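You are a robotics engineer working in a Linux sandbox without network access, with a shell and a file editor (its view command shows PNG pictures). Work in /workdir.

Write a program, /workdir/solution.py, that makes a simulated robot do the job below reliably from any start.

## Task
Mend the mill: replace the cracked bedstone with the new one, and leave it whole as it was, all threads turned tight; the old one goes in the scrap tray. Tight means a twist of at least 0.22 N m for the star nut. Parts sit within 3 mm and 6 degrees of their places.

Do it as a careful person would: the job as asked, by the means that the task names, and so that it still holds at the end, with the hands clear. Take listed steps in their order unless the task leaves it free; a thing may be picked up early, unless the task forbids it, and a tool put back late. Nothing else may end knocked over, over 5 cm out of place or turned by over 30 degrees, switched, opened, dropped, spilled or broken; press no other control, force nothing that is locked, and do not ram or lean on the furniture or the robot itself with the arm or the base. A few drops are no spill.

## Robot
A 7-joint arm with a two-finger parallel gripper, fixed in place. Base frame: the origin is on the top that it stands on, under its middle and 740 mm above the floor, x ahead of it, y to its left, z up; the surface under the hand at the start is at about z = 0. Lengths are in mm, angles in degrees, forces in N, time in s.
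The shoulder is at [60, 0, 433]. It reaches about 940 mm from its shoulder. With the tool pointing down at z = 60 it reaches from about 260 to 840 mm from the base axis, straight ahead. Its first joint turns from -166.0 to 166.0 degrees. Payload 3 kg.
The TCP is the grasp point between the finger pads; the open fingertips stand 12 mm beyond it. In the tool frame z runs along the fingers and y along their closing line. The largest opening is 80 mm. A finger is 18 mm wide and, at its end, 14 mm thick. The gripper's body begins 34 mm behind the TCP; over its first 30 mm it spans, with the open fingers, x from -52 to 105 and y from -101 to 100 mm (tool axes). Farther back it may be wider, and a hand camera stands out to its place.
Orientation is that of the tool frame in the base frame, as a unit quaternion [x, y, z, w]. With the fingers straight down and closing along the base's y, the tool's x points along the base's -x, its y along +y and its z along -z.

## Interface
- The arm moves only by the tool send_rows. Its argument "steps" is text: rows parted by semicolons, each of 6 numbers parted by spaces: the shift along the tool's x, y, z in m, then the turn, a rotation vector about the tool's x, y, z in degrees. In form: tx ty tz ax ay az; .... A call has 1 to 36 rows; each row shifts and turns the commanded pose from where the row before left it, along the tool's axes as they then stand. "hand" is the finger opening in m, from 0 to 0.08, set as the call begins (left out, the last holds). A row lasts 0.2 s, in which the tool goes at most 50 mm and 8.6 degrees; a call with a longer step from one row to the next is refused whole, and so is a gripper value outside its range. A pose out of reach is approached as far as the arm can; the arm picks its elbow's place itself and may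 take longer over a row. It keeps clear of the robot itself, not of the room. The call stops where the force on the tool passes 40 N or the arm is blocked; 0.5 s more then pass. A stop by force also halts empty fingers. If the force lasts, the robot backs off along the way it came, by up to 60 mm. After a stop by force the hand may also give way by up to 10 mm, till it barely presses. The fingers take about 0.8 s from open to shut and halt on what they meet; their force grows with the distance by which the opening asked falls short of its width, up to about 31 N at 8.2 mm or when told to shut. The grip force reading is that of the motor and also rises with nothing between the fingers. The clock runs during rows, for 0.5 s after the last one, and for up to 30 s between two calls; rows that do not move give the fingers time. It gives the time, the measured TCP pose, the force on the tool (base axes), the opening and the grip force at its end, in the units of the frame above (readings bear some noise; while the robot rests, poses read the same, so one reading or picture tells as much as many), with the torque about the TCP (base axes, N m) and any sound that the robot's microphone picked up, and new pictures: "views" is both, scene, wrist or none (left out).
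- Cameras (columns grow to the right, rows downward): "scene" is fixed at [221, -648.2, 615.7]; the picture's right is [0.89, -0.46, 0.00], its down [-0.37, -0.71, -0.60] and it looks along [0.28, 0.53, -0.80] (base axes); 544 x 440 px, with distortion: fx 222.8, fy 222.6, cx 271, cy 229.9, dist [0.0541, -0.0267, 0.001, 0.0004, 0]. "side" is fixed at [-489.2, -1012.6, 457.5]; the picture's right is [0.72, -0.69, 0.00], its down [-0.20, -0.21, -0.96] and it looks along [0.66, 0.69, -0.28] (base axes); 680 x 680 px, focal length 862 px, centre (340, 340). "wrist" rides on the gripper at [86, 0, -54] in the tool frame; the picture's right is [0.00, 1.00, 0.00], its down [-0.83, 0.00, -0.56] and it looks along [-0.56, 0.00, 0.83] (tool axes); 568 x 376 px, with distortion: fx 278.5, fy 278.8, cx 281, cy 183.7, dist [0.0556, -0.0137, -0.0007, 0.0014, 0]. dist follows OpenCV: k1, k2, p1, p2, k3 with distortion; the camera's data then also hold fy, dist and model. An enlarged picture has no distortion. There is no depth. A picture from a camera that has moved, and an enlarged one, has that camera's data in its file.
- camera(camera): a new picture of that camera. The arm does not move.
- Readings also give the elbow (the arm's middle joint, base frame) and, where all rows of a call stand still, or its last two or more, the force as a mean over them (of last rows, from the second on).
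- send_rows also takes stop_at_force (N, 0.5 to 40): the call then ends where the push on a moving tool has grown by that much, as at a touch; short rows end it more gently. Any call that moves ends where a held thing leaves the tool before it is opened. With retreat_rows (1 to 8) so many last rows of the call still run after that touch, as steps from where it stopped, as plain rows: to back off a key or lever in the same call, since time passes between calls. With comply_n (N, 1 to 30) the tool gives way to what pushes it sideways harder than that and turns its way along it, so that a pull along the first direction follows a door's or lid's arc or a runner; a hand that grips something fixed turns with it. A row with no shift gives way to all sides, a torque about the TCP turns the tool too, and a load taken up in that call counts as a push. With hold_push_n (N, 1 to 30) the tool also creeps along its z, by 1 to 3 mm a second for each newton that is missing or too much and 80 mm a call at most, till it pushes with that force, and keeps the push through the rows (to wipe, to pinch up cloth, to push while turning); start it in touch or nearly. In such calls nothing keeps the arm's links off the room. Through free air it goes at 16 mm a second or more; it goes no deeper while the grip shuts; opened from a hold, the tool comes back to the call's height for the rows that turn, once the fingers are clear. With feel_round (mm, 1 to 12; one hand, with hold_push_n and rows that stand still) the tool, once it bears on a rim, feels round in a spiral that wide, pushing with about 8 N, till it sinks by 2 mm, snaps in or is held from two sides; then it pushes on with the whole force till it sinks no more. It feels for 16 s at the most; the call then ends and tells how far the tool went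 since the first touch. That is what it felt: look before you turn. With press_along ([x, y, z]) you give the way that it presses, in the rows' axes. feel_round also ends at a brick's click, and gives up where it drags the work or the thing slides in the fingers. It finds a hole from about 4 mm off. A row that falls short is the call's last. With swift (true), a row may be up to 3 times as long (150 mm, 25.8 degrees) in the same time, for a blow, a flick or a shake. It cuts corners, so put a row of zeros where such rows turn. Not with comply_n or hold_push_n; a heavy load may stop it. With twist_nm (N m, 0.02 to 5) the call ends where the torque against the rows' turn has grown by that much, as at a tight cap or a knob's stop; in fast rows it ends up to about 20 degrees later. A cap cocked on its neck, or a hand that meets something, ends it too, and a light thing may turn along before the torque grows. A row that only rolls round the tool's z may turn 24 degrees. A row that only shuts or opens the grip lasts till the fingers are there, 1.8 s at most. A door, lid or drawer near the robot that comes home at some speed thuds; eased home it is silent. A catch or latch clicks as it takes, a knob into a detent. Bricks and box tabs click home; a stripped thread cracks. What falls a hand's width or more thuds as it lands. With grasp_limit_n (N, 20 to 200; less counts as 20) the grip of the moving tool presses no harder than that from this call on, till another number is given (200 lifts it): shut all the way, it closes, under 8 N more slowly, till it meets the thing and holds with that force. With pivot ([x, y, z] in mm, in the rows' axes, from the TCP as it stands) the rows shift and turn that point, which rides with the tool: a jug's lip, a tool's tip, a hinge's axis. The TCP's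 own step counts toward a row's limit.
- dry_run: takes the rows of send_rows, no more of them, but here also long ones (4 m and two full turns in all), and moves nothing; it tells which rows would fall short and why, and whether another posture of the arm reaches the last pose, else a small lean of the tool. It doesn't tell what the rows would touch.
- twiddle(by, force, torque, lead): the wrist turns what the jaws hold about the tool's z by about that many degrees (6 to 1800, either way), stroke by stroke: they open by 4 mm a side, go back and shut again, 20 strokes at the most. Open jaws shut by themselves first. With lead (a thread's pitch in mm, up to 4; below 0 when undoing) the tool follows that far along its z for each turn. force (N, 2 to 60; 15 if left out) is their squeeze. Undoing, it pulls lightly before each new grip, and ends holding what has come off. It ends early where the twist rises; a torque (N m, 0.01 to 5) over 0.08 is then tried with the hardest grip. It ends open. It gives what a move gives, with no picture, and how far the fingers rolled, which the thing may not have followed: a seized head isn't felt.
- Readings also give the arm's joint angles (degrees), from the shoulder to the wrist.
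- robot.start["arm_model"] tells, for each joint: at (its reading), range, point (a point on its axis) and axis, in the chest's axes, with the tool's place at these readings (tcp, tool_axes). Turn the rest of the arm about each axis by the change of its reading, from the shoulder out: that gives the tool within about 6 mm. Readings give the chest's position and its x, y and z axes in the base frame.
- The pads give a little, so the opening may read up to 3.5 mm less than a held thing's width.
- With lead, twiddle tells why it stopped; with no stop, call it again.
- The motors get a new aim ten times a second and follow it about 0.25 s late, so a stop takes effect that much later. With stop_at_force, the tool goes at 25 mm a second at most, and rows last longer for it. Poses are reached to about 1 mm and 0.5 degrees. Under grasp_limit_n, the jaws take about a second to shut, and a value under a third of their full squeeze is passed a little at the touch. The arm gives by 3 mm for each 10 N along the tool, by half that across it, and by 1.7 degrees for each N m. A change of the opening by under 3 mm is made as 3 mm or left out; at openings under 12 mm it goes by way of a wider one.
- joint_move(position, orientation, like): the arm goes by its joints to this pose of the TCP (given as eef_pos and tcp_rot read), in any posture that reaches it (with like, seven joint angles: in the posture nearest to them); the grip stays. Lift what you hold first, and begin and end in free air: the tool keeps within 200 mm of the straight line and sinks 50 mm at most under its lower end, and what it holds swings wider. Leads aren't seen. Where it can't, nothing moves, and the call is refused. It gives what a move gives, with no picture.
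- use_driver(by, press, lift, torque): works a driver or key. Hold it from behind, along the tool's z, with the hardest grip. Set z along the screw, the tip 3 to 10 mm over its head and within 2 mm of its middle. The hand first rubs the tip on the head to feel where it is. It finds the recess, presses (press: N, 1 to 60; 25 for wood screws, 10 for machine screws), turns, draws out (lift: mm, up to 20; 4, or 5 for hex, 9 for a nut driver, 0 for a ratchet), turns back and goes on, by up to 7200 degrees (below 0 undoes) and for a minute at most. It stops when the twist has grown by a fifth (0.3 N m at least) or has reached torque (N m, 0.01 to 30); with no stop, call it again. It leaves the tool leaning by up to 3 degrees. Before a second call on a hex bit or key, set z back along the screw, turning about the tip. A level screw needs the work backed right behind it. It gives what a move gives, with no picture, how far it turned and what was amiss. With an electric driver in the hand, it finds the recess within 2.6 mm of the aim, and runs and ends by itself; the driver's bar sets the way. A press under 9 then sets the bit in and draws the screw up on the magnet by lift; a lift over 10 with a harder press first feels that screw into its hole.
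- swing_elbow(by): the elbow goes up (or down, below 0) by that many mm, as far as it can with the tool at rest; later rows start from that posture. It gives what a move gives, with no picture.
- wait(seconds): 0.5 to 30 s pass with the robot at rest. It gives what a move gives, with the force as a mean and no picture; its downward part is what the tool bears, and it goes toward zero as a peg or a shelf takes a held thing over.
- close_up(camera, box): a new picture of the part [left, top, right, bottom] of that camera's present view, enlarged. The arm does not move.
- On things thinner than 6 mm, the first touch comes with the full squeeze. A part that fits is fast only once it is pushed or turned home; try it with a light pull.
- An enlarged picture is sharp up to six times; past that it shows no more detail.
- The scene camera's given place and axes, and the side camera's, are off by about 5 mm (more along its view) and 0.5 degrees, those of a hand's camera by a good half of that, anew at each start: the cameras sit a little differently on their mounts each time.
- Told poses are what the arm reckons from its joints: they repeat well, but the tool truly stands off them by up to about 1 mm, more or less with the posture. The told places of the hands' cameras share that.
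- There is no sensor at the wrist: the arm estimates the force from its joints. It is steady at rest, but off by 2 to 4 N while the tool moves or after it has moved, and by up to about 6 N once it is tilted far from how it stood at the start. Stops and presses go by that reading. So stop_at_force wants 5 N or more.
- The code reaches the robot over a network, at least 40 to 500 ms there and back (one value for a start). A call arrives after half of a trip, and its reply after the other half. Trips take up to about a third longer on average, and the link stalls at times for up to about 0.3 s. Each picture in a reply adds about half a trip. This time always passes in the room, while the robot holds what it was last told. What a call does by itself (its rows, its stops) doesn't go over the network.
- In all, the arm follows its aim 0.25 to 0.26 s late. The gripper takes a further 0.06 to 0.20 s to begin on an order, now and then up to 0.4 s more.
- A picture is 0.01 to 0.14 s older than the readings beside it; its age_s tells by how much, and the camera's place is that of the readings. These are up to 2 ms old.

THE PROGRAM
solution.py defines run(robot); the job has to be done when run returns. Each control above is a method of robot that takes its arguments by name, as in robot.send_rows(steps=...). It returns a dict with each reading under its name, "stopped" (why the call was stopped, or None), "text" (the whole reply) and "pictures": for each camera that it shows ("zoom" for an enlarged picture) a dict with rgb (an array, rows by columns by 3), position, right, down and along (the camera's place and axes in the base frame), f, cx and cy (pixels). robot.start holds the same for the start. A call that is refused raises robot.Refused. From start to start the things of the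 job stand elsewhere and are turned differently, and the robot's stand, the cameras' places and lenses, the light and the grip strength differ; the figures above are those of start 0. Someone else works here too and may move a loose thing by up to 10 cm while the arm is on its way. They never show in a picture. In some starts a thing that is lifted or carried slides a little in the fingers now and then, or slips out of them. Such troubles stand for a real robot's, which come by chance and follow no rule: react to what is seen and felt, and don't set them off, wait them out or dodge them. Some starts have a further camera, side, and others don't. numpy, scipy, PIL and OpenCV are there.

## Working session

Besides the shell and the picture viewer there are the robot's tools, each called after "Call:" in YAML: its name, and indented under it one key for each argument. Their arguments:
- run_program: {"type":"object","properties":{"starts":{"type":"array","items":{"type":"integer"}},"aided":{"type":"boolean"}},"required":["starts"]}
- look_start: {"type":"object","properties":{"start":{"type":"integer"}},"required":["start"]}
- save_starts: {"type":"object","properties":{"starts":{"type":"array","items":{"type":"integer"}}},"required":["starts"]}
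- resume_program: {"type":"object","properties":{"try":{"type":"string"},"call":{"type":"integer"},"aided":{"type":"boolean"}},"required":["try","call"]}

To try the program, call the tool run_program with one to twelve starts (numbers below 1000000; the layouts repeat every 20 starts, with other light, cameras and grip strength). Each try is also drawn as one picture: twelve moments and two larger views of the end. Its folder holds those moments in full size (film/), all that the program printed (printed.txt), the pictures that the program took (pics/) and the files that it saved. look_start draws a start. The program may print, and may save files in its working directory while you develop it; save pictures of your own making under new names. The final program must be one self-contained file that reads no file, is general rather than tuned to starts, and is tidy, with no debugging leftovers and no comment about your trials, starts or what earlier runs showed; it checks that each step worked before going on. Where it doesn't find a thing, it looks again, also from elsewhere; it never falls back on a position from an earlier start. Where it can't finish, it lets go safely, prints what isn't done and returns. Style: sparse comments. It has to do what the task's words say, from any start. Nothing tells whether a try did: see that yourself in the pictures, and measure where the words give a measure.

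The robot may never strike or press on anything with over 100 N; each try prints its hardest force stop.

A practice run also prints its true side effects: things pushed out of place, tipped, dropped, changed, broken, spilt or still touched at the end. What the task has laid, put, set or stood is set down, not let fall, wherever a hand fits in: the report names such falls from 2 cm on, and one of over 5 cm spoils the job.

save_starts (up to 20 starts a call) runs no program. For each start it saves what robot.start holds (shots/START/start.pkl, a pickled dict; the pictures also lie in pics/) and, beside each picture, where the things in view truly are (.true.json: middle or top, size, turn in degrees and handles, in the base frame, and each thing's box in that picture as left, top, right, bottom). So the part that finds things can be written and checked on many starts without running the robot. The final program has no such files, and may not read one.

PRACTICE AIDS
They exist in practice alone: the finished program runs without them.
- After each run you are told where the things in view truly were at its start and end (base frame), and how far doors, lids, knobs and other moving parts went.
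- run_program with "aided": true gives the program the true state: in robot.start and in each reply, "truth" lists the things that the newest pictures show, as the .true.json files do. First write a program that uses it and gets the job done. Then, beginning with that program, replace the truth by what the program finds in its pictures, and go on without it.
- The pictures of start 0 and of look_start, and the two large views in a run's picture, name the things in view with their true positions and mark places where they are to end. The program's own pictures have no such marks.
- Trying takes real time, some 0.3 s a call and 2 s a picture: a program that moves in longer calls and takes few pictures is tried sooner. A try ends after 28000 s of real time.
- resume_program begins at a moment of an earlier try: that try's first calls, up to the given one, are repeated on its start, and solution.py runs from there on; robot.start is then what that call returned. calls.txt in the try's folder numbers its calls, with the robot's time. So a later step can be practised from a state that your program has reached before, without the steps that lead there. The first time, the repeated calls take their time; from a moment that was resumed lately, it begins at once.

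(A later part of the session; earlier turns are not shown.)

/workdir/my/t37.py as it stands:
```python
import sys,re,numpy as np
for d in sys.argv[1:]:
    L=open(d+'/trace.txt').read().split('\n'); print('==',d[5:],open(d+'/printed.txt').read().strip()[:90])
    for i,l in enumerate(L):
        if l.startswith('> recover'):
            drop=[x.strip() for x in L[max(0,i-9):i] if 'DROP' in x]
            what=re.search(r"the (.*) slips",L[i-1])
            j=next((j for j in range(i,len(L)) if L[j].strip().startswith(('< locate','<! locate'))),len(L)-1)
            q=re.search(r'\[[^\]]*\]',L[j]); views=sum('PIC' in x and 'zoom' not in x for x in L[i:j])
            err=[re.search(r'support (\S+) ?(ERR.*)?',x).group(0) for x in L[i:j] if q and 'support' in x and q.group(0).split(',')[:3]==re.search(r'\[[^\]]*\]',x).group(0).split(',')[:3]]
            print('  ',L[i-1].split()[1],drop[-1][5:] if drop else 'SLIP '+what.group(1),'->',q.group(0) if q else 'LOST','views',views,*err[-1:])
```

```bash
cd /workdir && sed -n 304,508p src/d_job.py
```

```text
        """Looks for a thing on the table, first where it was and then all round the mill."""
        near = [(self.places[thing], 260, turn, 140) for turn in (0, 90)]
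        far = [(np.r_[self.at(x, y, 0), self.places[thing][3:]], 340, 45, 350)
               for x, y in ((150, -150), (-100, -150), (-100, 30), (250, 30), (300, -250), (0, -330), (-280, -250))]
        best = SURE, None
        for place, height, turn, reach in near + far:
            view = self.look_down_on(place, height, turn)
            if view:
                found, support = self.search(thing, view, place, reach, thing.tumbled)
                if support > LIKELY and thing.tumbled:
                    size = thing.shape.size
                    found, support = self.search(thing, self.look_closely(view, found, size), found, size / 2, thing.tumbled)
                best = max(best, (support, found), key=lambda sighting: sighting[0])
                if support > BEYOND_DOUBT:
                    break
        if best[1] is None:
            raise Trouble(f'the {thing.name} is nowhere to be seen')
        self.places[thing] = best[1]

    def confirm(self, thing, view):
        """Whether a thing is about where it was; if so, its place is brought up to date."""
        place = self.places[thing]
        turns = bool(thing.symmetry) or on_side(place)
        found, support = fit(view, thing.shape, place, lattice(span(9, 1.5), span(9, 1.5), [0]), lattice(span(16 * turns, 4), [0], [0]),
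                             [3, 3, 0, 3 * turns, 0, 0])
        if support < (LIKELY if on_side(place) else SURE):
            return False
        self.places[thing] = found
        return True

    def see_on_spindle(self, part):
        """The part's pose on the spindle, seen from above; None if it is not there."""
        lowest = NUT_HOME if part is NUT else part.seat
        heights = np.arange(-3, SPINDLE_TOP + part.depth - lowest, 1.5)
        yaws = span(part.symmetry / 2, 3)
        guess = np.array([*self.at(0, 0, lowest), self.places[part][3], 0, 0])
        for turn in (0, -40):
            yaw = easy_yaw(self.mill, self.mill[3] - (90 if part.lean else 0) + turn)
            self.travel([*self.at(0, 0, HOVER), yaw, 0])
            found, support = fit(self.look(), part.shape, guess, lattice([0], [0], heights), lattice(yaws, [0], [0]),
                                 [0.3, 0.3, 3, 3 * bool(part.symmetry), 0, 0])
            if support > 0.42 and found[2] > lowest - 7:
                return np.array([*self.mill[:2], *found[2:]])
        return None

    def locate(self, part):
        if self.mounted(self.places[part], within=80):
            found = self.see_on_spindle(part)
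            if found is not None:
                riding = part is CRANK and abs(wrap(found[3] - self.mill[3], 180)) > 8
                seated = abs(found[2] - part.seat) < (4 if part is NUT else 5) and not riding
                self.places[part] = at_height(found, part.seat) if seated else found
                return
        self.find(part)

    def see_in_hand(self, slide):
        """How the held part lies in the fingers, as [x, z, lean, twist]; None if the picture does not tell."""
        arm, hold = self.arm, self.hold
        part, view = hold.part, self.look()
        shifts = arm.rotation.apply(lattice(span(min(slide, 9), 1.5), [0], np.arange(-min(slide, 6), slide + 1, 1.5)))
        turns = lattice([0], [0] if part.lean else span(12, 4), span(12, 4) if part.symmetry > 60 else [0])
        pose, support = fit(view, part.shape, hold.pose(arm), shifts, turns, [2, 2, 2, 0, 3, 3 * bool(part.symmetry)], 0.01)
        x, _, z = arm.rotation.inv().apply(pose[:3] - arm.position)
        return np.array([x, z, arm.aim[4] - pose[4], pose[5]]) if support > 0.45 else None

    def update_hold(self):
        """Takes over any slide since the grasp; comparing two sights cancels the camera's errors."""
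        sight = self.see_in_hand(15)
        if sight is not None:
            hold, seen = self.first_sight
            x, z, lean, twist = sight - seen
            slid = np.hypot(x, z) > 1.5 or abs(lean) > (4 if hold.part.lean else 1.5)
            self.hold = replace(hold, offset=hold.offset + np.array([x, 0, z]) * slid, lean=hold.lean + lean * slid,
                                twist=sight[3] if hold.part.symmetry > 60 else hold.twist)

    # Handling.
    def usual_grip(self, part):
        """The hand's pose at the part's seat: a leaning hand comes from the front, as nearly as the wrist likes."""
        poses = [np.array([*self.at(0, 0, part.seat), self.mill[3] + turn, part.lean]) for turn in range(-90 if part.lean else 0, 1, 15)]
        return min(poses, key=awkward)

    def all_grips(self, part):
        """The hand poses round a part, first those of the lean that suits best. That of a tumbled part lets it be tipped up."""
        place = self.places[part]
        yaws = place[3] + np.arange(0, 360, part.symmetry) if part in (NUT, CRANK) else self.mill[3] + np.arange(0, 360, 15)
        if on_side(place):
            x, y, z = placed(place, part.side_grip * UP)
            ways = (0, LEAN_UP - 5 * (part is CRANK)), (180, LEAN_DOWN), (0, 0), (180, -2)
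            grips = [(x, y, max(z, 20), place[3] + turn, lean) for turn, lean in ways]
            # A flat part that has rolled up to something can still be taken by its faces.
            x, y, z = placed(place, part.shape.hull.mean(0))
            grips += [(x, y, z, place[3] + turn, -2) for turn in (90, -90) if part not in (CRANK, HOPPER)]
        elif place[4] == 180:
            # Taken across the tips of its lobes, the nut comes to stand on two of them.
            yaws += 30 * (part is NUT)
            grips = [(*(place[:2] + 4 * bool(lean) * heading(yaw)), 18, yaw, lean) for lean in (LEAN_UP, 0) for yaw in yaws]
        else:
            others = () if self.mounted(place) or part is CRANK else (0,) if part.lean else (12, -12, 22, -20)
            leans = [part.lean, *others]
            grips = [(*place[:3], yaw, lean + place[4]) for lean in leans for yaw in yaws]
        return [np.array([x, y, z, easy_yaw(place, yaw), lean]) for x, y, z, yaw, lean in grips]

    def grips(self, part):
        """The grips that leave room, the best first."""
        place, poses, options = self.places[part], self.all_grips(part), []
        discs = self.obstacles(but=(part,), mill=not self.mounted(place))
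        usual = self.usual_grip(part)[3]
        for pose in poses:
            on_mill = wrap(pose[3] + self.mill[3] - place[3] - usual, part.symmetry if 0 < part.symmetry < 180 else 360)
            space = room(pose, part.opening, discs)
            cost = abs(on_mill) / 15 + abs(wrap(pose[3] - usual)) / 45 - min(space, 12)
            if space > -6:
                options.append((-min(space, 3 if part.lean else 9), awkward(pose), abs(pose[4] - poses[0][4]), cost, pose))
        return [option[4] for option in sorted(options, key=lambda option: option[:4])]

    def approach(self, part):
        """Brings the open fingers round a part. False if it is not where it was."""
        arm = self.arm
        pose = self.reachable(self.grips(part))
        if self.mounted(self.places[part]):
            self.travel(at_height(pose, HOVER), hand=part.opening / 1000)
            self.go(raised(pose, 30), within=1.5)
        else:
            cramped = room(pose, part.opening, self.obstacles(but=(part, TRAY))) < 12
            self.travel(at_height(pose, HOVER) if cramped else raised(pose, 90), hand=part.opening / 1000, within=1.5)
            if arm.lower(raised(pose, 35)) > 3.5:
                self.shunned.append(self.chosen)
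                return False
            if not self.confirm(part, self.look()):
                return False
            turn, pose = min(((wrap(grip[3] - pose[3]), grip) for grip in self.all_grips(part) if grip[4] == pose[4]), key=lambda g: abs(g[0]))
            pose[3] = arm.aim[3] + turn
            self.go(raised(pose, 30))
        return arm.lower(pose) < 3.5

    def grasp(self, part):
        arm, place = self.arm, self.places[part]
        offset = arm.rotation.inv().apply(place[:3] - arm.position) * [1, 0, 1]
        tumbled = place[4] > 45
        tilt = -place[4] if on_side(place) and arm.aim[4] < -20 else place[4]
        twist = place[5] + (place[3] - arm.aim[3]) * (-1 if place[4] == 180 else 1)
        self.hold = Hold(part, offset, arm.aim[4] - tilt, 30.0 * tumbled if part is NUT else twist, tumbled)
        arm.jaws(0)
        self.check_grip()
        expected = np.array([*offset[::2], self.hold.lean, self.hold.twist])
        sight = None if self.mounted(place) else self.see_in_hand(3)
        trusted = sight is not None and np.all(np.abs(sight - expected)[:3] < 4)
        self.first_sight = self.hold, sight if trusted else expected

    def lift_off(self):
        arm = self.arm
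        clear = SPINDLE_TOP + 22 + self.hold.part.depth if self.mounted(arm.position) else arm.aim[2] + 60
        if arm.aim[2] < clear - 12:
            arm.move(raised(arm.aim, 12), stop_at_force=20)
            self.check_grip()
            self.go(at_height(arm.aim, clear), step=15)

    def pick(self, part):
        if self.hold:
            return
        if self.mounted(self.places[part]):
            self.locate(part)
        for _ in range(4):
            if self.approach(part):
                self.grasp(part)
                self.lift_off()
                return
            self.go(raised(self.arm.aim, 60))
            self.locate(part)
        raise Trouble(f'the fingers do not get round the {part.name}')

    def release(self):
        part, pose = self.hold.part, self.hold.pose(self.arm)
        self.places[part] = np.array([*pose[:3], pose[3] + pose[5], 0, 0])
        self.hold = None
        self.arm.jaws(part.opening)
        return part

    def set_down(self, pose, floor=0.0):
        """Lowers the held part till it touches and lets go. False, still holding it, if it meets something too early."""
        arm = self.arm
        self.travel(raised(pose, 90))
        planned = self.hold.pose(arm)
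        self.update_hold()
        pose = self.hold.hand(planned - [0, 0, 90, 0, 0, 0], pose[3], planned[4])
        self.go(raised(pose, 85))
        left = arm.lower(pose, beyond=12, force=6)
        self.check_grip()
        if left > 8:
            self.go(raised(pose, 90))
            return False
        part = self.release()
        self.places[part][[2, 4]] = part.rest + floor, part.rest_tilt
        self.go(raised(arm.aim, 40), step=20)
        self.go(raised(arm.aim, 60))
        if not self.confirm(part, self.look()):
            self.find(part)
        return True

    def needed_later(self, part):
        """The hand poses to which a parked part has to leave room."""
        poses = [self.usual_grip(NEW_STONE)]
        if part is not NEW_STONE and not self.mounted(self.places[NEW_STONE]):
            poses += self.grips(NEW_STONE)[:1]
        if part is not RUNNER and self.mounted(self.places[RUNNER]) and self.mounted(self.places[OLD_STONE]):
```

```bash
cd /workdir && cat src/a_arm.py; cat src/z_log.py; cat my/exp5.py
```

```text
"""Replaces the mill's cracked bedstone, guided by the wrist camera and by touch."""
from contextlib import suppress
from copy import copy
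from dataclasses import dataclass, replace
from itertools import islice

import cv2
import numpy as np
from scipy.optimize import least_squares
from scipy.spatial.transform import Rotation

SHOULDER = np.array([60.0, 0.0, 433.0])
FIRST_AXIS = SHOULDER[:2]
UP = np.array([0.0, 0.0, 1.0])
STILL = [0.0] * 6


class Trouble(Exception):
    pass


class Slipped(Trouble):
    pass


class OutOfReach(Trouble):
    pass


def spin(degrees):
    return Rotation.from_euler('z', degrees, degrees=True)


def tipped(yaw, tilt):
    return spin(yaw) * Rotation.from_euler('y', tilt, degrees=True)


def heading(degrees):
    return np.array([np.cos(np.radians(degrees)), np.sin(np.radians(degrees))])


def bearing(vector):
    return float(np.degrees(np.arctan2(vector[1], vector[0])))


def wrap(angle, period=360.0):
    return (angle + period / 2) % period - period / 2


def unit(vector):
    return vector / np.linalg.norm(vector)


def lattice(*axes):
    return np.stack(np.meshgrid(*axes, indexing='ij'), -1).reshape(-1, len(axes)).astype(float)


def span(half, step):
    return step * np.arange(-round(half / step), round(half / step) + 1)


# A hand pose is [x, y, z, yaw, lean]. At yaw 0 the wrist camera is on the -x side;
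# a positive lean tips the hand's body toward the yaw and lifts the camera.
def attitude(yaw, lean):
    return tipped(yaw, lean) * Rotation.from_quat([0, 1, 0, 0])


def azimuth(place):
    return bearing(place[:2] - FIRST_AXIS)


def radius(place):
    return np.linalg.norm(place[:2] - FIRST_AXIS)


def easy_yaw(place, yaw, period=360.0):
    """The equivalent yaw nearest to the middle of the wrist's range at that place."""
    middle = azimuth(place) + 45
    return middle + wrap(yaw - middle, period)


def raised(pose, by):
    return np.array([*pose[:2], pose[2] + by, *pose[3:]], float)


def at_height(pose, z):
    return raised(pose, z - pose[2])


def within_reach(pose):
    return np.array([*(FIRST_AXIS + np.clip(radius(pose), 300, 690) * heading(azimuth(pose))), *pose[2:]])


def forearm(pose, swing=0.0):
    """Roughly, with the elbow up: the hand's root, the forearm's direction and the arm's left."""
    root = pose[:3] - 207 * attitude(*pose[3:]).apply(UP)
    line = root - SHOULDER
    length, left = np.linalg.norm(line), np.array([*heading(bearing(line) + 90), 0])
    dip = np.arccos(min((length ** 2 + 440 ** 2 - 327 ** 2) / (2 * length * 440), 1))
    turn = Rotation.from_rotvec(np.radians(swing) * unit(line)) * Rotation.from_rotvec(dip * left)
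    return root, turn.apply(unit(line)), left


def awkward(pose):
    """Whether the wrist comes near to bending backward, which throws the elbow out."""
    _, along, left = forearm(pose)
    return bool(np.cross(along, attitude(*pose[3:]).apply(UP)) @ left < 0.15)


def rows_between(a, b, step, turn, roll):
    d = b - a
    only_rolls = np.linalg.norm(d[:3]) < abs(d[3]) / 220 and max(abs(a[4]), abs(b[4])) < 0.01
    count = int(np.ceil(max(np.linalg.norm(d[:3]) / step, np.hypot(d[3], d[4]) / (roll if only_rolls else turn)) - 1e-4))
    poses = np.linspace(a, b, count + 1)
    rows = []
    for p, q in zip(poses, poses[1:]):
        back = attitude(*p[3:]).inv()
        rows.append([*back.apply(q[:3] - p[:3]) / 1000, *(back * attitude(*q[3:])).as_rotvec(degrees=True)])
    return rows


def as_text(rows):
    return '; '.join(' '.join(f'{value:.7f}' for value in row) for row in rows)


class Arm:
    """Moves by absolute poses. `aim` follows the commanded pose, from which the robot's rows start."""

    def __init__(self, robot):
        self.robot = robot
        self.reply = robot.start
        self.resync()

    @property
    def position(self):
        return np.array(self.reply['eef_pos'], float)

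    @property
    def rotation(self):
        return Rotation.from_quat(self.reply['tcp_rot'])

    @property
    def gap(self):
        return self.reply['finger_gap']

    def resync(self):
        axes = self.rotation.as_matrix()
        by_joints = azimuth(self.position) - self.reply['joint angles'][6]
        yaw = by_joints + wrap(bearing(axes[:, 1]) - 90 - by_joints)
        self.aim = np.array([*self.position, yaw, np.degrees(np.arcsin(axes[2, 0]))])
        straighten = (self.rotation.inv() * attitude(*self.aim[3:])).as_rotvec(degrees=True)
        count = int(np.linalg.norm(straighten) / 8) + 1
        self.owed = [[0, 0, 0, *straighten / count]] * count

    def path(self, poses, *limits):
        stops = [self.aim, *(np.asarray(pose, float) for pose in poses)]
        return self.owed + [row for a, b in zip(stops, stops[1:]) for row in rows_between(a, b, *limits)]

    def reaches(self, *poses):
        try:
            return 'fall short' not in self.robot.dry_run(steps=as_text(self.path(poses, 400, 45, 45) + [STILL]))['text']
        except self.robot.Refused:
            return False

    def move(self, *poses, step=40.0, roll=23.9, pause=0, **options):
        """Goes through the poses. False if a touch or a slip stopped the arm."""
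        rows = self.path(poses, step, min(roll, 8.0), roll) + [STILL] * pause or [STILL]
        for first in range(0, len(rows), 36):
            self.reply = self.robot.send_rows(steps=as_text(rows[first:first + 36]), **options)
            if self.reply['stopped']:
                break
        began, goal = self.aim, np.array(poses[-1] if poses else self.aim, float)
        way = goal - began
        if not self.reply['stopped']:
            self.aim, self.owed = goal, []
        elif 'on the row' in self.reply['stopped'] and len(poses) == 1 and np.abs(way[:3]).max() > 3 * np.abs(way[3:]).max():
            self.aim, self.owed = began + way * ((self.position - began[:3]) @ way[:3]) / (way[:3] @ way[:3]), []
        else:
            self.resync()
        return not self.reply['stopped']

    def is_at(self, pose, within):
        askew = (self.rotation.inv() * attitude(*pose[3:])).magnitude()
        return np.linalg.norm(self.position - pose[:3]) < within and np.degrees(askew) < 0.7 * within

    def go(self, *poses, within=3.0, **options):
        """Goes through free air and makes sure of arriving. False if the arm was stopped."""
        goal = np.asarray(poses[-1], float)
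        for attempt in range(3):
            if not self.move(*poses, **options):
                return False
            if self.is_at(goal, within if attempt == 0 else 3.0):
                return True
            self.resync()
            self.lift_elbow()
            poses = [goal]
        raise OutOfReach('the arm does not reach where it has to go')

    def lower(self, pose, beyond=0.0, force=8.0):
        """Feels its way down to a pose, slowly at the end. Gives the height left over."""
        if self.aim[2] > pose[2] + 8:
            for _ in range(2):
                if self.move(raised(pose, 6), stop_at_force=force):
                    break
            else:
                return self.position[2] - pose[2]
        self.move(raised(pose, -beyond), step=1.5, stop_at_force=force)
        return self.position[2] - pose[2]

    def press(self, *poses, **options):
        down = self.rotation.inv().apply(-UP).tolist()
        self.move(*poses, roll=2.0, pause=3, hold_push_n=10, press_along=down, **options)
        self.resync()

    def jaws(self, opening):
        self.move(pause=3, hand=min(opening, 80) / 1000)

    def lift_elbow(self):
        root, _, left = forearm(self.aim)
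        out = np.cross(unit(root - SHOULDER), self.reply['elbow'] - SHOULDER)
        if abs(unit(out) @ left) < np.cos(np.radians(22)):
            with suppress(self.robot.Refused):
                self.reply = self.robot.swing_elbow(by=400)

    def unwind(self):
        """Rises clear of everything and goes by the joints into the usual posture."""
        self.move(at_height(self.aim, max(self.aim[2], 380)), step=20)
        angle = azimuth(self.position)
        if self.position[2] > 290:
            with suppress(self.robot.Refused):
                self.reply = self.robot.joint_move(position=[*(FIRST_AXIS + 420 * heading(angle)).tolist(), 420],
                                                   orientation=attitude(angle, 0).as_quat().tolist(), like=[angle, 0, 0, 130, 0, 50, 0])
        self.resync()

    def twiddle(self, **options):
        self.reply = self.robot.twiddle(**options)
        self.resync()
        return self.reply['stopped'] or ''


import pickle, builtins, traceback, sys
TRACE = open('trace.txt', 'w', buffering=1)
ITEMS = []; DEPTH = [0]; TRUTH = {}
def say(*a): builtins.print('  ' * DEPTH[0] + ' '.join(map(str, a)), file=TRACE)
def short(v):
    if isinstance(v, Thing): return v.name
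    if isinstance(v, Hold): return f'Hold({short(v.offset)},{v.lean:.1f},{v.twist:.1f})'
    if isinstance(v, Shape): return [k for k, s in SHAPES.items() if s is v][0]
    if isinstance(v, np.ndarray): return str(np.round(v, 1).tolist()).replace(' ', '') if v.size < 8 else '..'
    if isinstance(v, (tuple, list)): return '(' + ','.join(short(x) for x in v[:7]) + ')'
    if isinstance(v, (float, np.floating)): return f'{v:.2f}'
    return str(v)[:30] if isinstance(v, (str, int, bool, np.bool_, type(None))) else '.'
def traced(cls, name):
    f = getattr(cls, name)
    def g(self, *a, **k):
        say('>', name, *map(short, a)); DEPTH[0] += 1
        try: r = f(self, *a, **k)
        except Exception as e: DEPTH[0] -= 1; say('<!', name, repr(e)); raise
        DEPTH[0] -= 1
        extra = short(self.hold) if name in ('grasp', 'update_hold') else short(self.places.get(a[0])) if name in ('confirm', 'find', 'locate') else short(self.mill) + short(self.mount) if name in ('survey', 'find_mill') else ''
        say('<', name, short(r), extra)
        return r
    setattr(cls, name, g)
for n in 'find_mill calibrate survey find confirm see_on_spindle locate see_in_hand update_hold reachable approach grasp lift_off pick set_down park scrap put_in_tray pass_tip slide_home put_on stand_up recover unscrew screw_on tighten twist_at take_off refit let_go'.split():
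    traced(Job, n)
_move, _twiddle, _look, _fit, _search, _elbow, _run = Arm.move, Arm.twiddle, Job.look, fit, search, Arm.lift_elbow, run
def swing(arm):
    root, _, left = forearm(arm.aim)
    return round(float(np.degrees(np.arccos(min(1, abs(unit(np.cross(unit(root - SHOULDER), arm.reply['elbow'] - SHOULDER)) @ left))))))
def note(arm, what):
    r = arm.reply; snd = [l for l in r['text'].split('\n') if 'heard' in l]
    say(f"{r['clock']:.0f}s {what}", short(arm.aim), 'e', short(arm.position - arm.aim[:3]), 'F', short(np.array(r['wrist_force'])), 'Tz', r['wrist_torque'][2], 'gap', r['finger_gap'], 'sw', swing(arm), (r['stopped'] or '')[:60], *snd)
def move(self, *p, **k):
    r = _move(self, *p, **k); note(self, ','.join(k) or 'move'); return r
def twiddle(self, **k):
    r = _twiddle(self, **k); note(self, 'twiddle ' + str(self.reply.get('fingers rolled'))); return r
def look(self):
    try: return _look(self)
    finally:
        r = self.arm.reply
        if 'wrist' in r.get('pictures', {}):
            p = dict(r['pictures']['wrist']); p['rgb'] = cv2.imencode('.png', np.asarray(p['rgb']))[1]
            TRUTH.clear(); TRUTH.update({t['name']: t for t in r.get('truth') or []})
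            ITEMS.append(dict(tag=sys._getframe(1).f_code.co_name, cam='wrist', pic=p, eef=r['eef_pos'], rot=r['tcp_rot'], gap=r['finger_gap'], clock=r['clock'], truth=r.get('truth'), mount=self.mount.copy(), fits=[]))
            say('PIC', len(ITEMS) - 1)
_closely = Job.look_closely
class Spy:
    def __init__(self, robot): self.robot = robot
    def __getattr__(self, n): return getattr(self.robot, n)
    def close_up(self, **k):
        self.last = self.robot.close_up(**k); return self.last
def closely(self, *a):
    robot = self.robot; self.robot = spy = Spy(robot)
    try: return _closely(self, *a)
    finally:
        self.robot = robot; p = dict(spy.last['pictures']['zoom']); p['rgb'] = cv2.imencode('.png', np.asarray(p['rgb']))[1]
        ITEMS.append({**ITEMS[-1], 'tag': 'zoom', 'pic': p, 'fits': []}); say('PIC', len(ITEMS) - 1, 'zoom')
Job.look_closely = closely
TN = dict(nut=('star nut', 5), collar=('brass collar', 10.5), crank=('mill crank', 0), hopper=('mill hopper', 44), runner=('runner stone', 11), stone=('new bedstone', 11), old=('cracked bedstone', 11), tray=('scrap tray', 0), mill=('mill hopper', 0))
def tell(what, shape, r):
    k = short(shape); t = TRUTH.get(TN[k][0]); err = ''
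    if t:
        c = placed(r[0], [37, 0, -16] if k == 'crank' else [0, 0, -TN[k][1]])
        err = f"ERR {short(c - np.array(t.get('centre') or t['top']))} yaw {wrap(r[0][3] + r[0][5] - t['yaw'], 60 if k == 'nut' else 90):.1f} true tilt {t.get('tilt')}"
    say(what, k, short(r[0]), f'support {r[1]:.2f}', err)
    ITEMS and ITEMS[-1]['fits'].append((k, r[0].copy(), r[1]))
QUIET = [0]
def fit(view, shape, *a):
    r = _fit(view, shape, *a)
    QUIET[0] or tell('FIT', shape, r); return r
def search(view, shape, *a):
    QUIET[0] = 1; r = _search(view, shape, *a); QUIET[0] = 0
    tell('SEARCH', shape, r); return r
Arm.move, Arm.twiddle, Job.look = move, twiddle, look
THINGS = {t.name: t for t in (*STACK, OLD_STONE, NEW_STONE, TRAY)}
SNAPS = []; _persist = Job.persist
def persist(self, step, *a):
    index = [s[1:] for s in self.steps()].index((step, *a))
    SNAPS.append(dict(index=index, clock=self.arm.reply['clock'], mount=self.mount.copy(), mill=self.mill, clutter=list(self.clutter), nut_home=self.nut_home,
                      places={t.name: p.copy() for t, p in self.places.items()}, aim=self.arm.aim.copy(), owed=self.arm.owed))
    pickle.dump(SNAPS, open('snaps.pkl', 'wb'))
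    return _persist(self, step, *a)
Job.persist = persist
def restore(robot, run, index):
    s = [s for s in pickle.load(open(f'/workdir/runs/{run}/snaps.pkl', 'rb')) if s['index'] == index][0]
    job = Job(robot); job.mount[:] = s['mount']; job.mill = s['mill']; job.clutter = s['clutter']; job.nut_home = s['nut_home']
    job.places = {THINGS[n]: p for n, p in s['places'].items()}
    job.arm.aim, job.arm.owed = s['aim'], s['owed']
    return job
def run(robot):
    try: _run(robot)
    except Exception: traceback.print_exc(file=TRACE); raise
    finally: pickle.dump(ITEMS, open('log.pkl', 'wb'))

RNG = np.random.default_rng(); _travel = Job.travel; TRIED = set()
def travel(self, pose, **o):
    key = SNAPS[-1]['index']
    if self.hold and not self.hold.tumbled and key not in TRIED:
        TRIED.add(key)
        if RNG.random() < (0.1 if self.hold.part is HOPPER else 0.7 if self.hold.part is OLD_STONE else 0.4):
            pts = np.array([self.arm.aim, *self.route(pose), pose], float)
            dist = np.r_[0, np.cumsum(np.linalg.norm(np.diff(pts[:, :3], axis=0), axis=1) + 1e-3)]
            u = RNG.uniform(dist[-1] * 0.5 * (self.hold.part is OLD_STONE), dist[-1] - 30)
            at = lambda s: np.array([np.interp(s, dist, c) for c in pts.T])
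            self.arm.move(*pts[1:][dist[1:] < u], at(u), step=25)
            self.check_grip()
            say('DROP', self.hold.part.name, short(at(u)), 'd %.0f' % np.linalg.norm(at(u)[:2] - self.mill[:2]))
            self.arm.move(at(u + 30), step=15, hand=0.08)
            self.arm.jaws(0)
            self.check_grip()
    return _travel(self, pose, **o)
Job.travel = travel
```

```bash
cd /workdir && cat my/ev.sh; python my/t37.py runs/042_*; wc -l runs/042_start252/trace.txt; ls runs/042_start252
```

```text
#!/bin/sh
# events worth reading in the traces of a run
for f in "$@"; do echo "== $f"; grep -v "^ *PIC" $f/trace.txt | awk '/> (take_off|refit|scrap|tighten|screw_on)/{st=$0; sub(/^ *> /,"",st)} /<!.*(pick|park|put_on|unscrew|tighten|survey|scrap)/&&!/<! (take_off|refit)/||/heard/||/feel_round/||/hold_push/||/passe/||/blocked/||/< [a-z_]* False/||/> find /||/see_on_spindle None/||/see_in_hand None/{l=$0; sub(/^ */,"",l); print st": "substr(l,1,170)}'; done
== 042_start250 The mill is mended.
   take_off collar [648.6,32.0,225.0,-32.3,0.0] d 195 -> [653.6,26.0,14.5,-37.0,0.0,0.0] views 1 support 0.96 ERR [0.6,1.0,0.0] yaw -3.0 true tilt 0
   take_off runner stone [494.9,28.3,225.0,-53.6,45.0] d 130 -> [487.9,18.0,20.0,40.9,0.0,0.0] views 1 support 0.87 ERR [0.9,1.0,-0.0] yaw -0.1 true tilt 0
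   scrap cracked bedstone [698.4,134.4,225.0,172.7,35.0] d 200 -> [625.8,163.3,20.0,277.7,0.0,0.0] views 1 support 0.97 
== 042_start251 Stopped: the crank is nowhere to be seen. Not done: taking off the crank, taking off the h
   take_off star nut [512.7,89.7,225.0,-35.3,0.0] d 202 -> [512.5,89.5,15.0,-36.5,0.0,0.0] views 1 support 0.76 ERR [0.5,0.5,0.0] yaw 1.5 true tilt 0
   take_off crank [515.5,119.0,258.0,-27.4,21.3] d 188 -> LOST views 9
== 042_start252 Traceback (most recent call last):
  File "<frozen runpy>", line 203, in _run_module_as_ma
   take_off collar [730.2,-160.9,195.3,-44.9,0.0] d 318 -> [729.9,-159.2,14.5,-44.9,0.0,0.0] views 1 support 0.95 ERR [-0.1,-0.2,-0.0] yaw 0.1 true tilt 0
   take_off crank [588.0,35.8,258.0,-56.4,21.9] d 91 -> [750.4,-39.8,11.7,-86.7,90.0,-90.0] views 1 support 0.63 ERR [-0.4,0.0,0.7] yaw -0.7 true tilt 90
   take_off runner stone [500.1,58.3,210.4,-89.9,45.0] d 0 -> [351.8,-87.1,20.0,28.3,0.0,0.0] views 3 support 0.79 ERR [0.8,-0.1,0.0] yaw 0.3 true tilt 0
   refit SLIP crank -> [675.9,120.2,11.7,-315.1,90.0,-90.0] views 1 support 0.72 ERR [0.7,0.6,0.7] yaw -0.1 true tilt 90
== 042_start253 The mill is mended.
   take_off SLIP star nut -> [403.9,162.8,15.0,1.9,0.0,0.0] views 1 support 0.74 ERR [-0.1,1.8,0.0] yaw 1.9 true tilt 0
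   refit SLIP crank -> [465.1,566.5,54.3,1.9,35.0,0.0] views 1 support 0.73 ERR [-0.8,2.2,-0.0] yaw -0.1 true tilt 35
== 042_start254 Stopped: a step fails again and again. Not done: fitting the crank, fitting the collar, fi
   take_off SLIP star nut -> [601.4,370.8,4.6,-4.2,180.0,0.0] views 5 support 0.78 ERR [-0.6,1.8,-0.4] yaw 0.8 true tilt 180
   take_off collar [445.0,121.2,225.0,-12.3,0.0] d 96 -> [459.2,122.2,14.5,-16.2,0.0,0.0] views 2 support 0.94 ERR [-0.8,0.2,0.0] yaw 0.8 true tilt 0
   take_off crank [470.4,132.5,258.0,-15.9,12.2] d 123 -> [539.0,124.6,54.3,-116.1,35.0,0.0] views 2 support 0.80 ERR [-1.3,0.7,-0.0] yaw -0.1 true tilt 35
   take_off hopper [721.4,-132.3,281.0,-43.8,0.0] d 442 -> [723.7,-133.0,86.0,-44.9,0.0,0.0] views 1 support 0.95 ERR [0.7,-0.0,0.0] yaw -0.9 true tilt 0
   take_off runner stone [400.2,-82.3,182.7,-89.9,45.0] d 197 -> [403.5,-81.3,20.0,0.3,0.0,0.0] views 1 support 0.86 ERR [0.5,0.7,0.0] yaw 0.3 true tilt 0
   scrap cracked bedstone [552.4,6.7,225.0,-119.6,34.7] d 226 -> [570.8,8.4,20.0,-19.7,0.0,0.0] views 1 support 0.88 ERR [0.8,0.4,-4.0] yaw -0.7 true tilt 0
   refit new bedstone [681.8,152.3,225.0,-5.6,0.0] d 335 -> [686.1,156.0,20.0,-9.1,0.0,0.0] views 1 support 0.96 ERR [0.1,1.0,0.0] yaw -0.1 true tilt 0
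   refit crank [476.5,122.3,258.0,-77.7,23.4] d 127 -> [603.7,109.2,11.7,-128.7,90.0,-90.0] views 4 support 0.67 ERR [-0.1,1.8,0.7] yaw -0.7 true tilt 90
== 042_start255 Stopped: the fingers do not get round the cracked bedstone. Not done: scrapping the cracke
   scrap cracked bedstone [699.3,140.4,225.0,184.2,34.6] d 250 -> [766.0,148.9,20.0,319.4,0.0,0.0] views 1 support 0.91 ERR [1.0,-0.1,-4.0] yaw 0.4 true tilt 180
== 042_start256 The mill is mended.
   take_off star nut [395.4,-183.9,225.0,-23.6,0.0] d 141 -> [395.3,-177.3,15.0,-23.4,0.0,0.0] views 1 support 0.75 ERR [1.3,-0.3,0.0] yaw 0.6 true tilt 0
   refit new bedstone [479.9,-317.0,225.0,-130.4,45.0] d 44 -> [344.9,-382.6,20.0,-2.0,0.0,0.0] views 3 support 0.94 ERR [0.9,-0.6,0.0] yaw 0.0 true tilt 0
   refit SLIP hopper -> [378.1,-613.1,86.0,-90.3,0.0,0.0] views 1 support 0.97 ERR [1.1,-0.1,0.0] yaw -6.3 true tilt 0
   refit crank [551.0,-469.4,217.4,-89.6,35.0] d 198 -> [551.7,-468.1,54.3,-89.9,35.0,0.0] views 1 support 0.72 ERR [0.7,-1.2,-0.0] yaw 0.1 true tilt 35
== 042_start257 Stopped: the fingers do not get round the runner stone. Not done: fitting the runner stone
   take_off collar [481.3,-332.8,225.0,-83.4,0.0] d 272 -> [473.9,-335.2,14.5,-87.3,0.0,0.0] views 2 support 0.70 ERR [-0.1,-0.2,0.0] yaw -0.3 true tilt 0
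   scrap cracked bedstone [635.7,-296.9,217.6,89.8,33.0] d 310 -> [641.7,-299.0,20.0,154.7,0.0,0.0] views 1 support 0.89 ERR [1.7,0.0,-4.0] yaw -0.3 true tilt 0
   refit new bedstone [567.3,-166.2,225.0,-91.3,45.0] d 170 -> [560.8,-162.2,20.0,-19.3,0.0,0.0] views 1 support 0.95 ERR [0.8,0.8,-0.0] yaw -0.3 true tilt 0
== 042_start258 Stopped: the collar is nowhere to be seen. Not done: fitting the collar, fitting the star 
   take_off runner stone [398.5,-240.4,225.0,-122.2,45.0] d 46 -> [301.1,-560.6,28.0,-164.7,90.0,0.0] views 6 support 0.63 ERR [0.7,-0.7,0.0] yaw 2.3 true tilt 90
   scrap cracked bedstone [569.4,-364.7,225.0,36.8,35.8] d 211 -> [576.7,-367.5,20.0,132.1,0.0,0.0] views 1 support 0.96 ERR [0.7,-0.5,0.0] yaw 0.1 true tilt 0
   refit runner stone [392.9,-243.4,225.0,-131.8,45.0] d 52 -> [286.0,-352.6,-2.7,-64.1,180.0,0.0] views 3 support 0.67 ERR [1.0,0.4,-0.7] yaw -23.1 true tilt 180
   refit crank [442.5,-253.7,258.0,-58.3,5.2] d 49 -> [546.9,-284.3,11.7,-57.2,90.0,-90.0] views 3 support 0.69 ERR [0.1,-0.9,0.7] yaw -0.2 true tilt 90
   refit collar [437.1,-234.3,225.0,-55.4,0.0] d 29 -> LOST views 11
== 042_start259 The mill is mended.
   take_off star nut [559.5,-32.2,143.6,-45.1,0.0] d 220 -> [559.8,-32.8,15.0,-47.5,0.0,0.0] views 1 support 0.74 ERR [-0.2,0.2,0.0] yaw 0.5 true tilt 0
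   take_off collar [609.9,39.6,225.0,-71.1,0.0] d 199 -> [617.6,35.1,14.5,-81.0,0.0,0.0] views 1 support 0.95 ERR [-0.4,0.1,0.0] yaw -10.0 true tilt 0
   take_off crank [679.2,-32.1,258.0,-45.0,34.9] d 298 -> [680.6,-32.8,54.3,-44.3,35.0,0.0] views 1 support 0.71 ERR [-0.2,-0.5,-0.0] yaw -0.3 true tilt 35
   take_off runner stone [439.2,-1.7,157.9,-45.1,45.0] d 160 -> [440.4,-2.0,20.0,44.5,0.0,0.0] views 1 support 0.93 ERR [0.4,0.0,-0.0] yaw -0.5 true tilt 0
   refit new bedstone [583.4,112.3,187.7,-0.1,45.0] d 141 -> [582.6,113.0,20.0,-0.6,0.0,0.0] views 1 support 0.96 ERR [-0.4,0.0,0.0] yaw -0.6 true tilt 0
   refit star nut [459.9,145.5,225.0,0.8,0.0] d 16 -> [773.1,-59.3,4.6,-30.5,180.0,0.0] views 5 support 0.76 ERR [-0.9,0.7,-0.4] yaw -3.5 true tilt 180
1047 runs/042_start252/trace.txt
calls.txt
film
film.png
log.pkl
pics
printed.txt
snaps.pkl
solution.py
trace.txt
```

```bash
cd /workdir && grep -n "scrap\|tray" runs/042_start252/trace.txt | cut -c1-170 | head -40; grep -n "passe" runs/042_start252/trace.txt | cut -c1-200
```

```text
44:  SEARCH tray [810.0,40.6,0.0,0.0,0.0,0.0] support 0.92 ERR [-0.0,2.6,-13.0] yaw 0.0 true tilt 0
45:  SEARCH tray [809.7,39.4,0.0,0.3,0.0,0.0] support 0.93 ERR [-0.3,1.4,-13.0] yaw 0.3 true tilt 0
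46:  SEARCH tray [810.1,38.8,0.0,0.2,0.0,0.0] support 0.96 ERR [0.1,0.8,-13.0] yaw 0.2 true tilt 0
47:  SEARCH tray [375.8,303.1,0.0,0.8,0.0,0.0] support 0.62 ERR [-434.2,265.1,-13.0] yaw 0.8 true tilt 0
48:  SEARCH tray [795.8,42.8,0.0,-6.2,0.0,0.0] support 0.51 ERR [-14.2,4.8,-13.0] yaw -6.2 true tilt 0
373:> scrap
399:  > put_in_tray
426:    > confirm scrap tray .
427:      FIT tray [817.9,38.9,0.0,4.4,0.0,0.0] support 0.93 ERR [0.9,-0.1,-13.0] yaw 0.4 true tilt 0
429:  < put_in_tray None 
430:< scrap True 
760:      672s roll,pause,hold_push_n,press_along,feel_round [489.1,33.0,201.3,-99.5,36.3] e [0.0,0.0,0.0] F [-1.5,-0.3,0.5] Tz -0.13 gap 35.9 sw 5 stopped in row 3: the force on the tool passed its l
```

View /workdir/runs/042_start252/film.png

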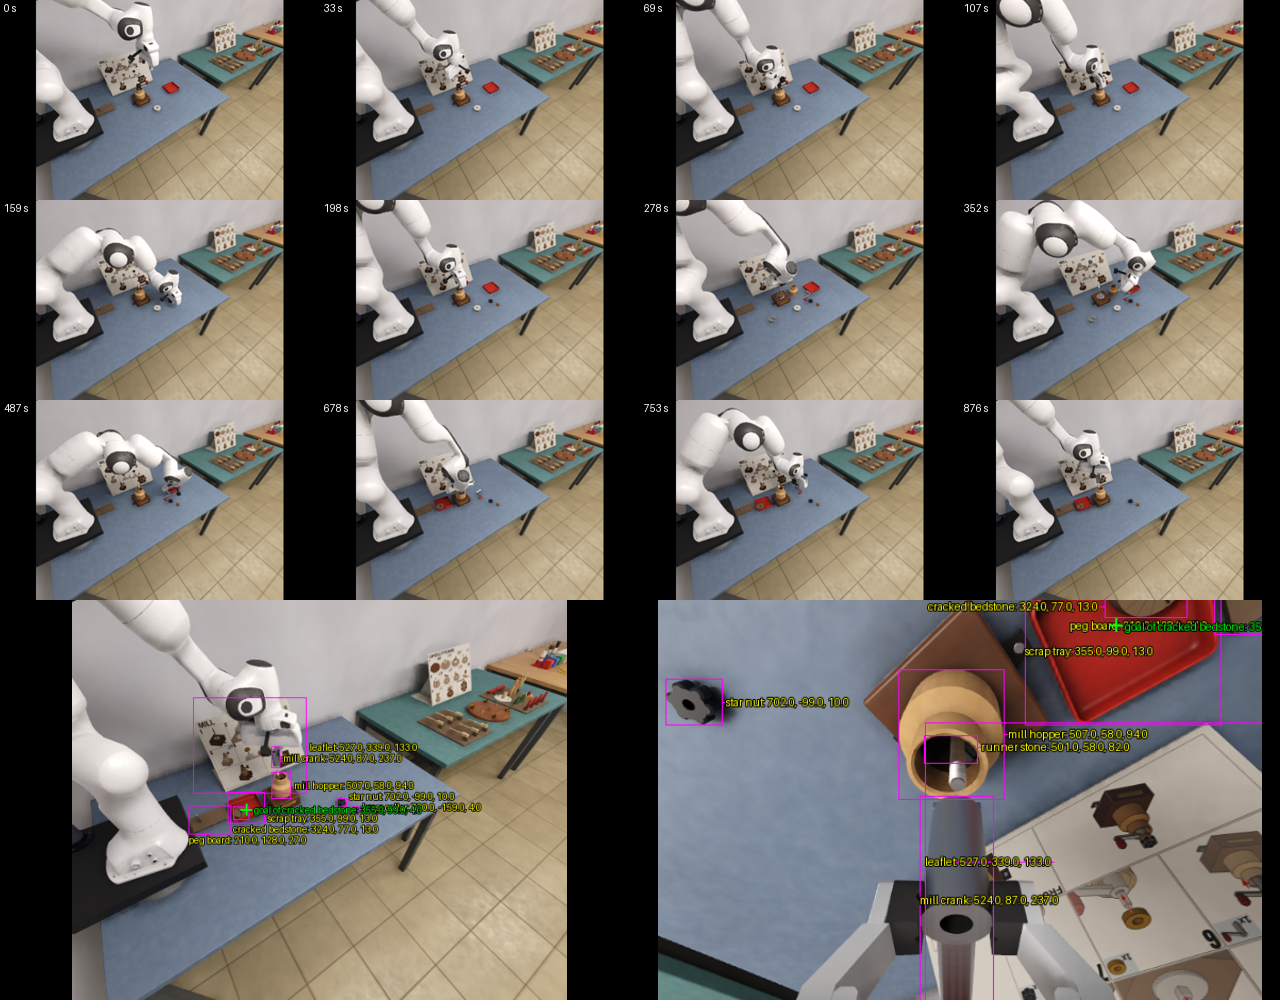

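```bash
cd /workdir && sed -n 399,430p runs/042_start252/trace.txt | grep -v PIC | cut -c1-170; grep -n "> refit" runs/042_start252/trace.txt
```

```text
  > put_in_tray
    > reachable ([810.6,39.4,29.0,45.2,33.0],[810.7,39.2,29.0,30.2,33.0],[810.8,39.0,29.0,15.2,33.0],[810.5,39.5,29.0,60.2,33.0],[810.8,38.8,29.0,0.2,33.0],[809.6,38.3,29
    < reachable [809.6,38.3,29.0,225.2,33.0] 
    > set_down [809.6,38.3,29.0,225.2,33.0] 4.00
      328s step [749.1,35.2,225.0,225.2,33.0] e [-0.7,-0.5,-0.1] F [-0.5,1.1,-2.1] Tz -0.11 gap 55.0 sw 61 
      331s step [809.6,38.3,119.0,225.2,33.0] e [0.3,-0.2,-0.5] F [-1.3,1.2,-2.1] Tz -0.22 gap 55.0 sw 64 
      > update_hold
        > see_in_hand 15
          332s views [809.6,38.3,119.0,225.2,33.0] e [0.1,0.0,-0.2] F [-1.0,1.4,-2.3] Tz -0.19 gap 54.9 sw 64 
          FIT old [810.3,38.9,114.7,225.2,-11.4,89.6] support 0.90 ERR [-0.3,0.3,-0.1] yaw -0.1 true tilt 11
        < see_in_hand [-1.5,3.9,44.4,89.6] 
      < update_hold None Hold([-1.5,0.0,3.9],44.4,89.6)
      333s move [809.9,38.1,118.5,225.2,32.4] e [-0.2,0.5,-0.2] F [-1.0,0.9,-1.2] Tz -0.16 gap 54.9 sw 64 
      336s stop_at_force [809.9,38.1,39.5,225.2,32.4] e [-0.4,-0.8,-0.7] F [-1.1,1.5,-1.9] Tz -0.19 gap 54.9 sw 70 
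      338s step,stop_at_force [809.9,38.1,33.2,225.2,32.4] e [0.9,-0.4,0.0] F [-0.7,0.6,0.7] Tz -0.12 gap 54.9 sw 72 stopped in row 7: the force on the tool changed by as
      340s pause,hand [809.9,38.1,33.2,225.2,32.4] e [1.0,-0.4,0.0] F [-0.7,0.7,0.4] Tz -0.14 gap 79.9 sw 72 
      341s step [809.9,38.1,73.2,225.2,32.4] e [-0.5,-0.1,-0.4] F [-1.1,0.8,-1.3] Tz -0.12 gap 79.9 sw 69 
      342s move [809.9,38.1,133.2,225.2,32.4] e [0.0,-0.5,0.4] F [-0.6,1.1,-0.3] Tz -0.25 gap 79.9 sw 67 
      343s views [809.9,38.1,133.2,225.2,32.4] e [-0.1,-0.3,-0.1] F [-0.5,1.1,-0.5] Tz -0.23 gap 79.9 sw 67 
      > confirm cracked bedstone .
        FIT old [809.8,36.5,24.0,315.1,0.0,0.0] support 0.89 ERR [-0.2,-0.5,-0.0] yaw 0.1 true tilt 0
      < confirm True [809.8,36.5,24.0,315.1,0.0,0.0]
    < set_down True 
    344s views [809.9,38.1,133.2,225.2,32.4] e [-0.1,-0.3,0.0] F [-0.5,1.1,-0.5] Tz -0.24 gap 79.9 sw 67 
    > confirm scrap tray .
      FIT tray [817.9,38.9,0.0,4.4,0.0,0.0] support 0.93 ERR [0.9,-0.1,-13.0] yaw 0.4 true tilt 0
    < confirm True [817.9,38.9,0.0,4.4,0.0,0.0]
  < put_in_tray None 
< scrap True 
431:> refit new bedstone
496:> refit runner stone
561:> refit hopper
625:> refit crank
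809:> refit crank
864:> refit crank
922:> refit crank
987:> refit crank
```

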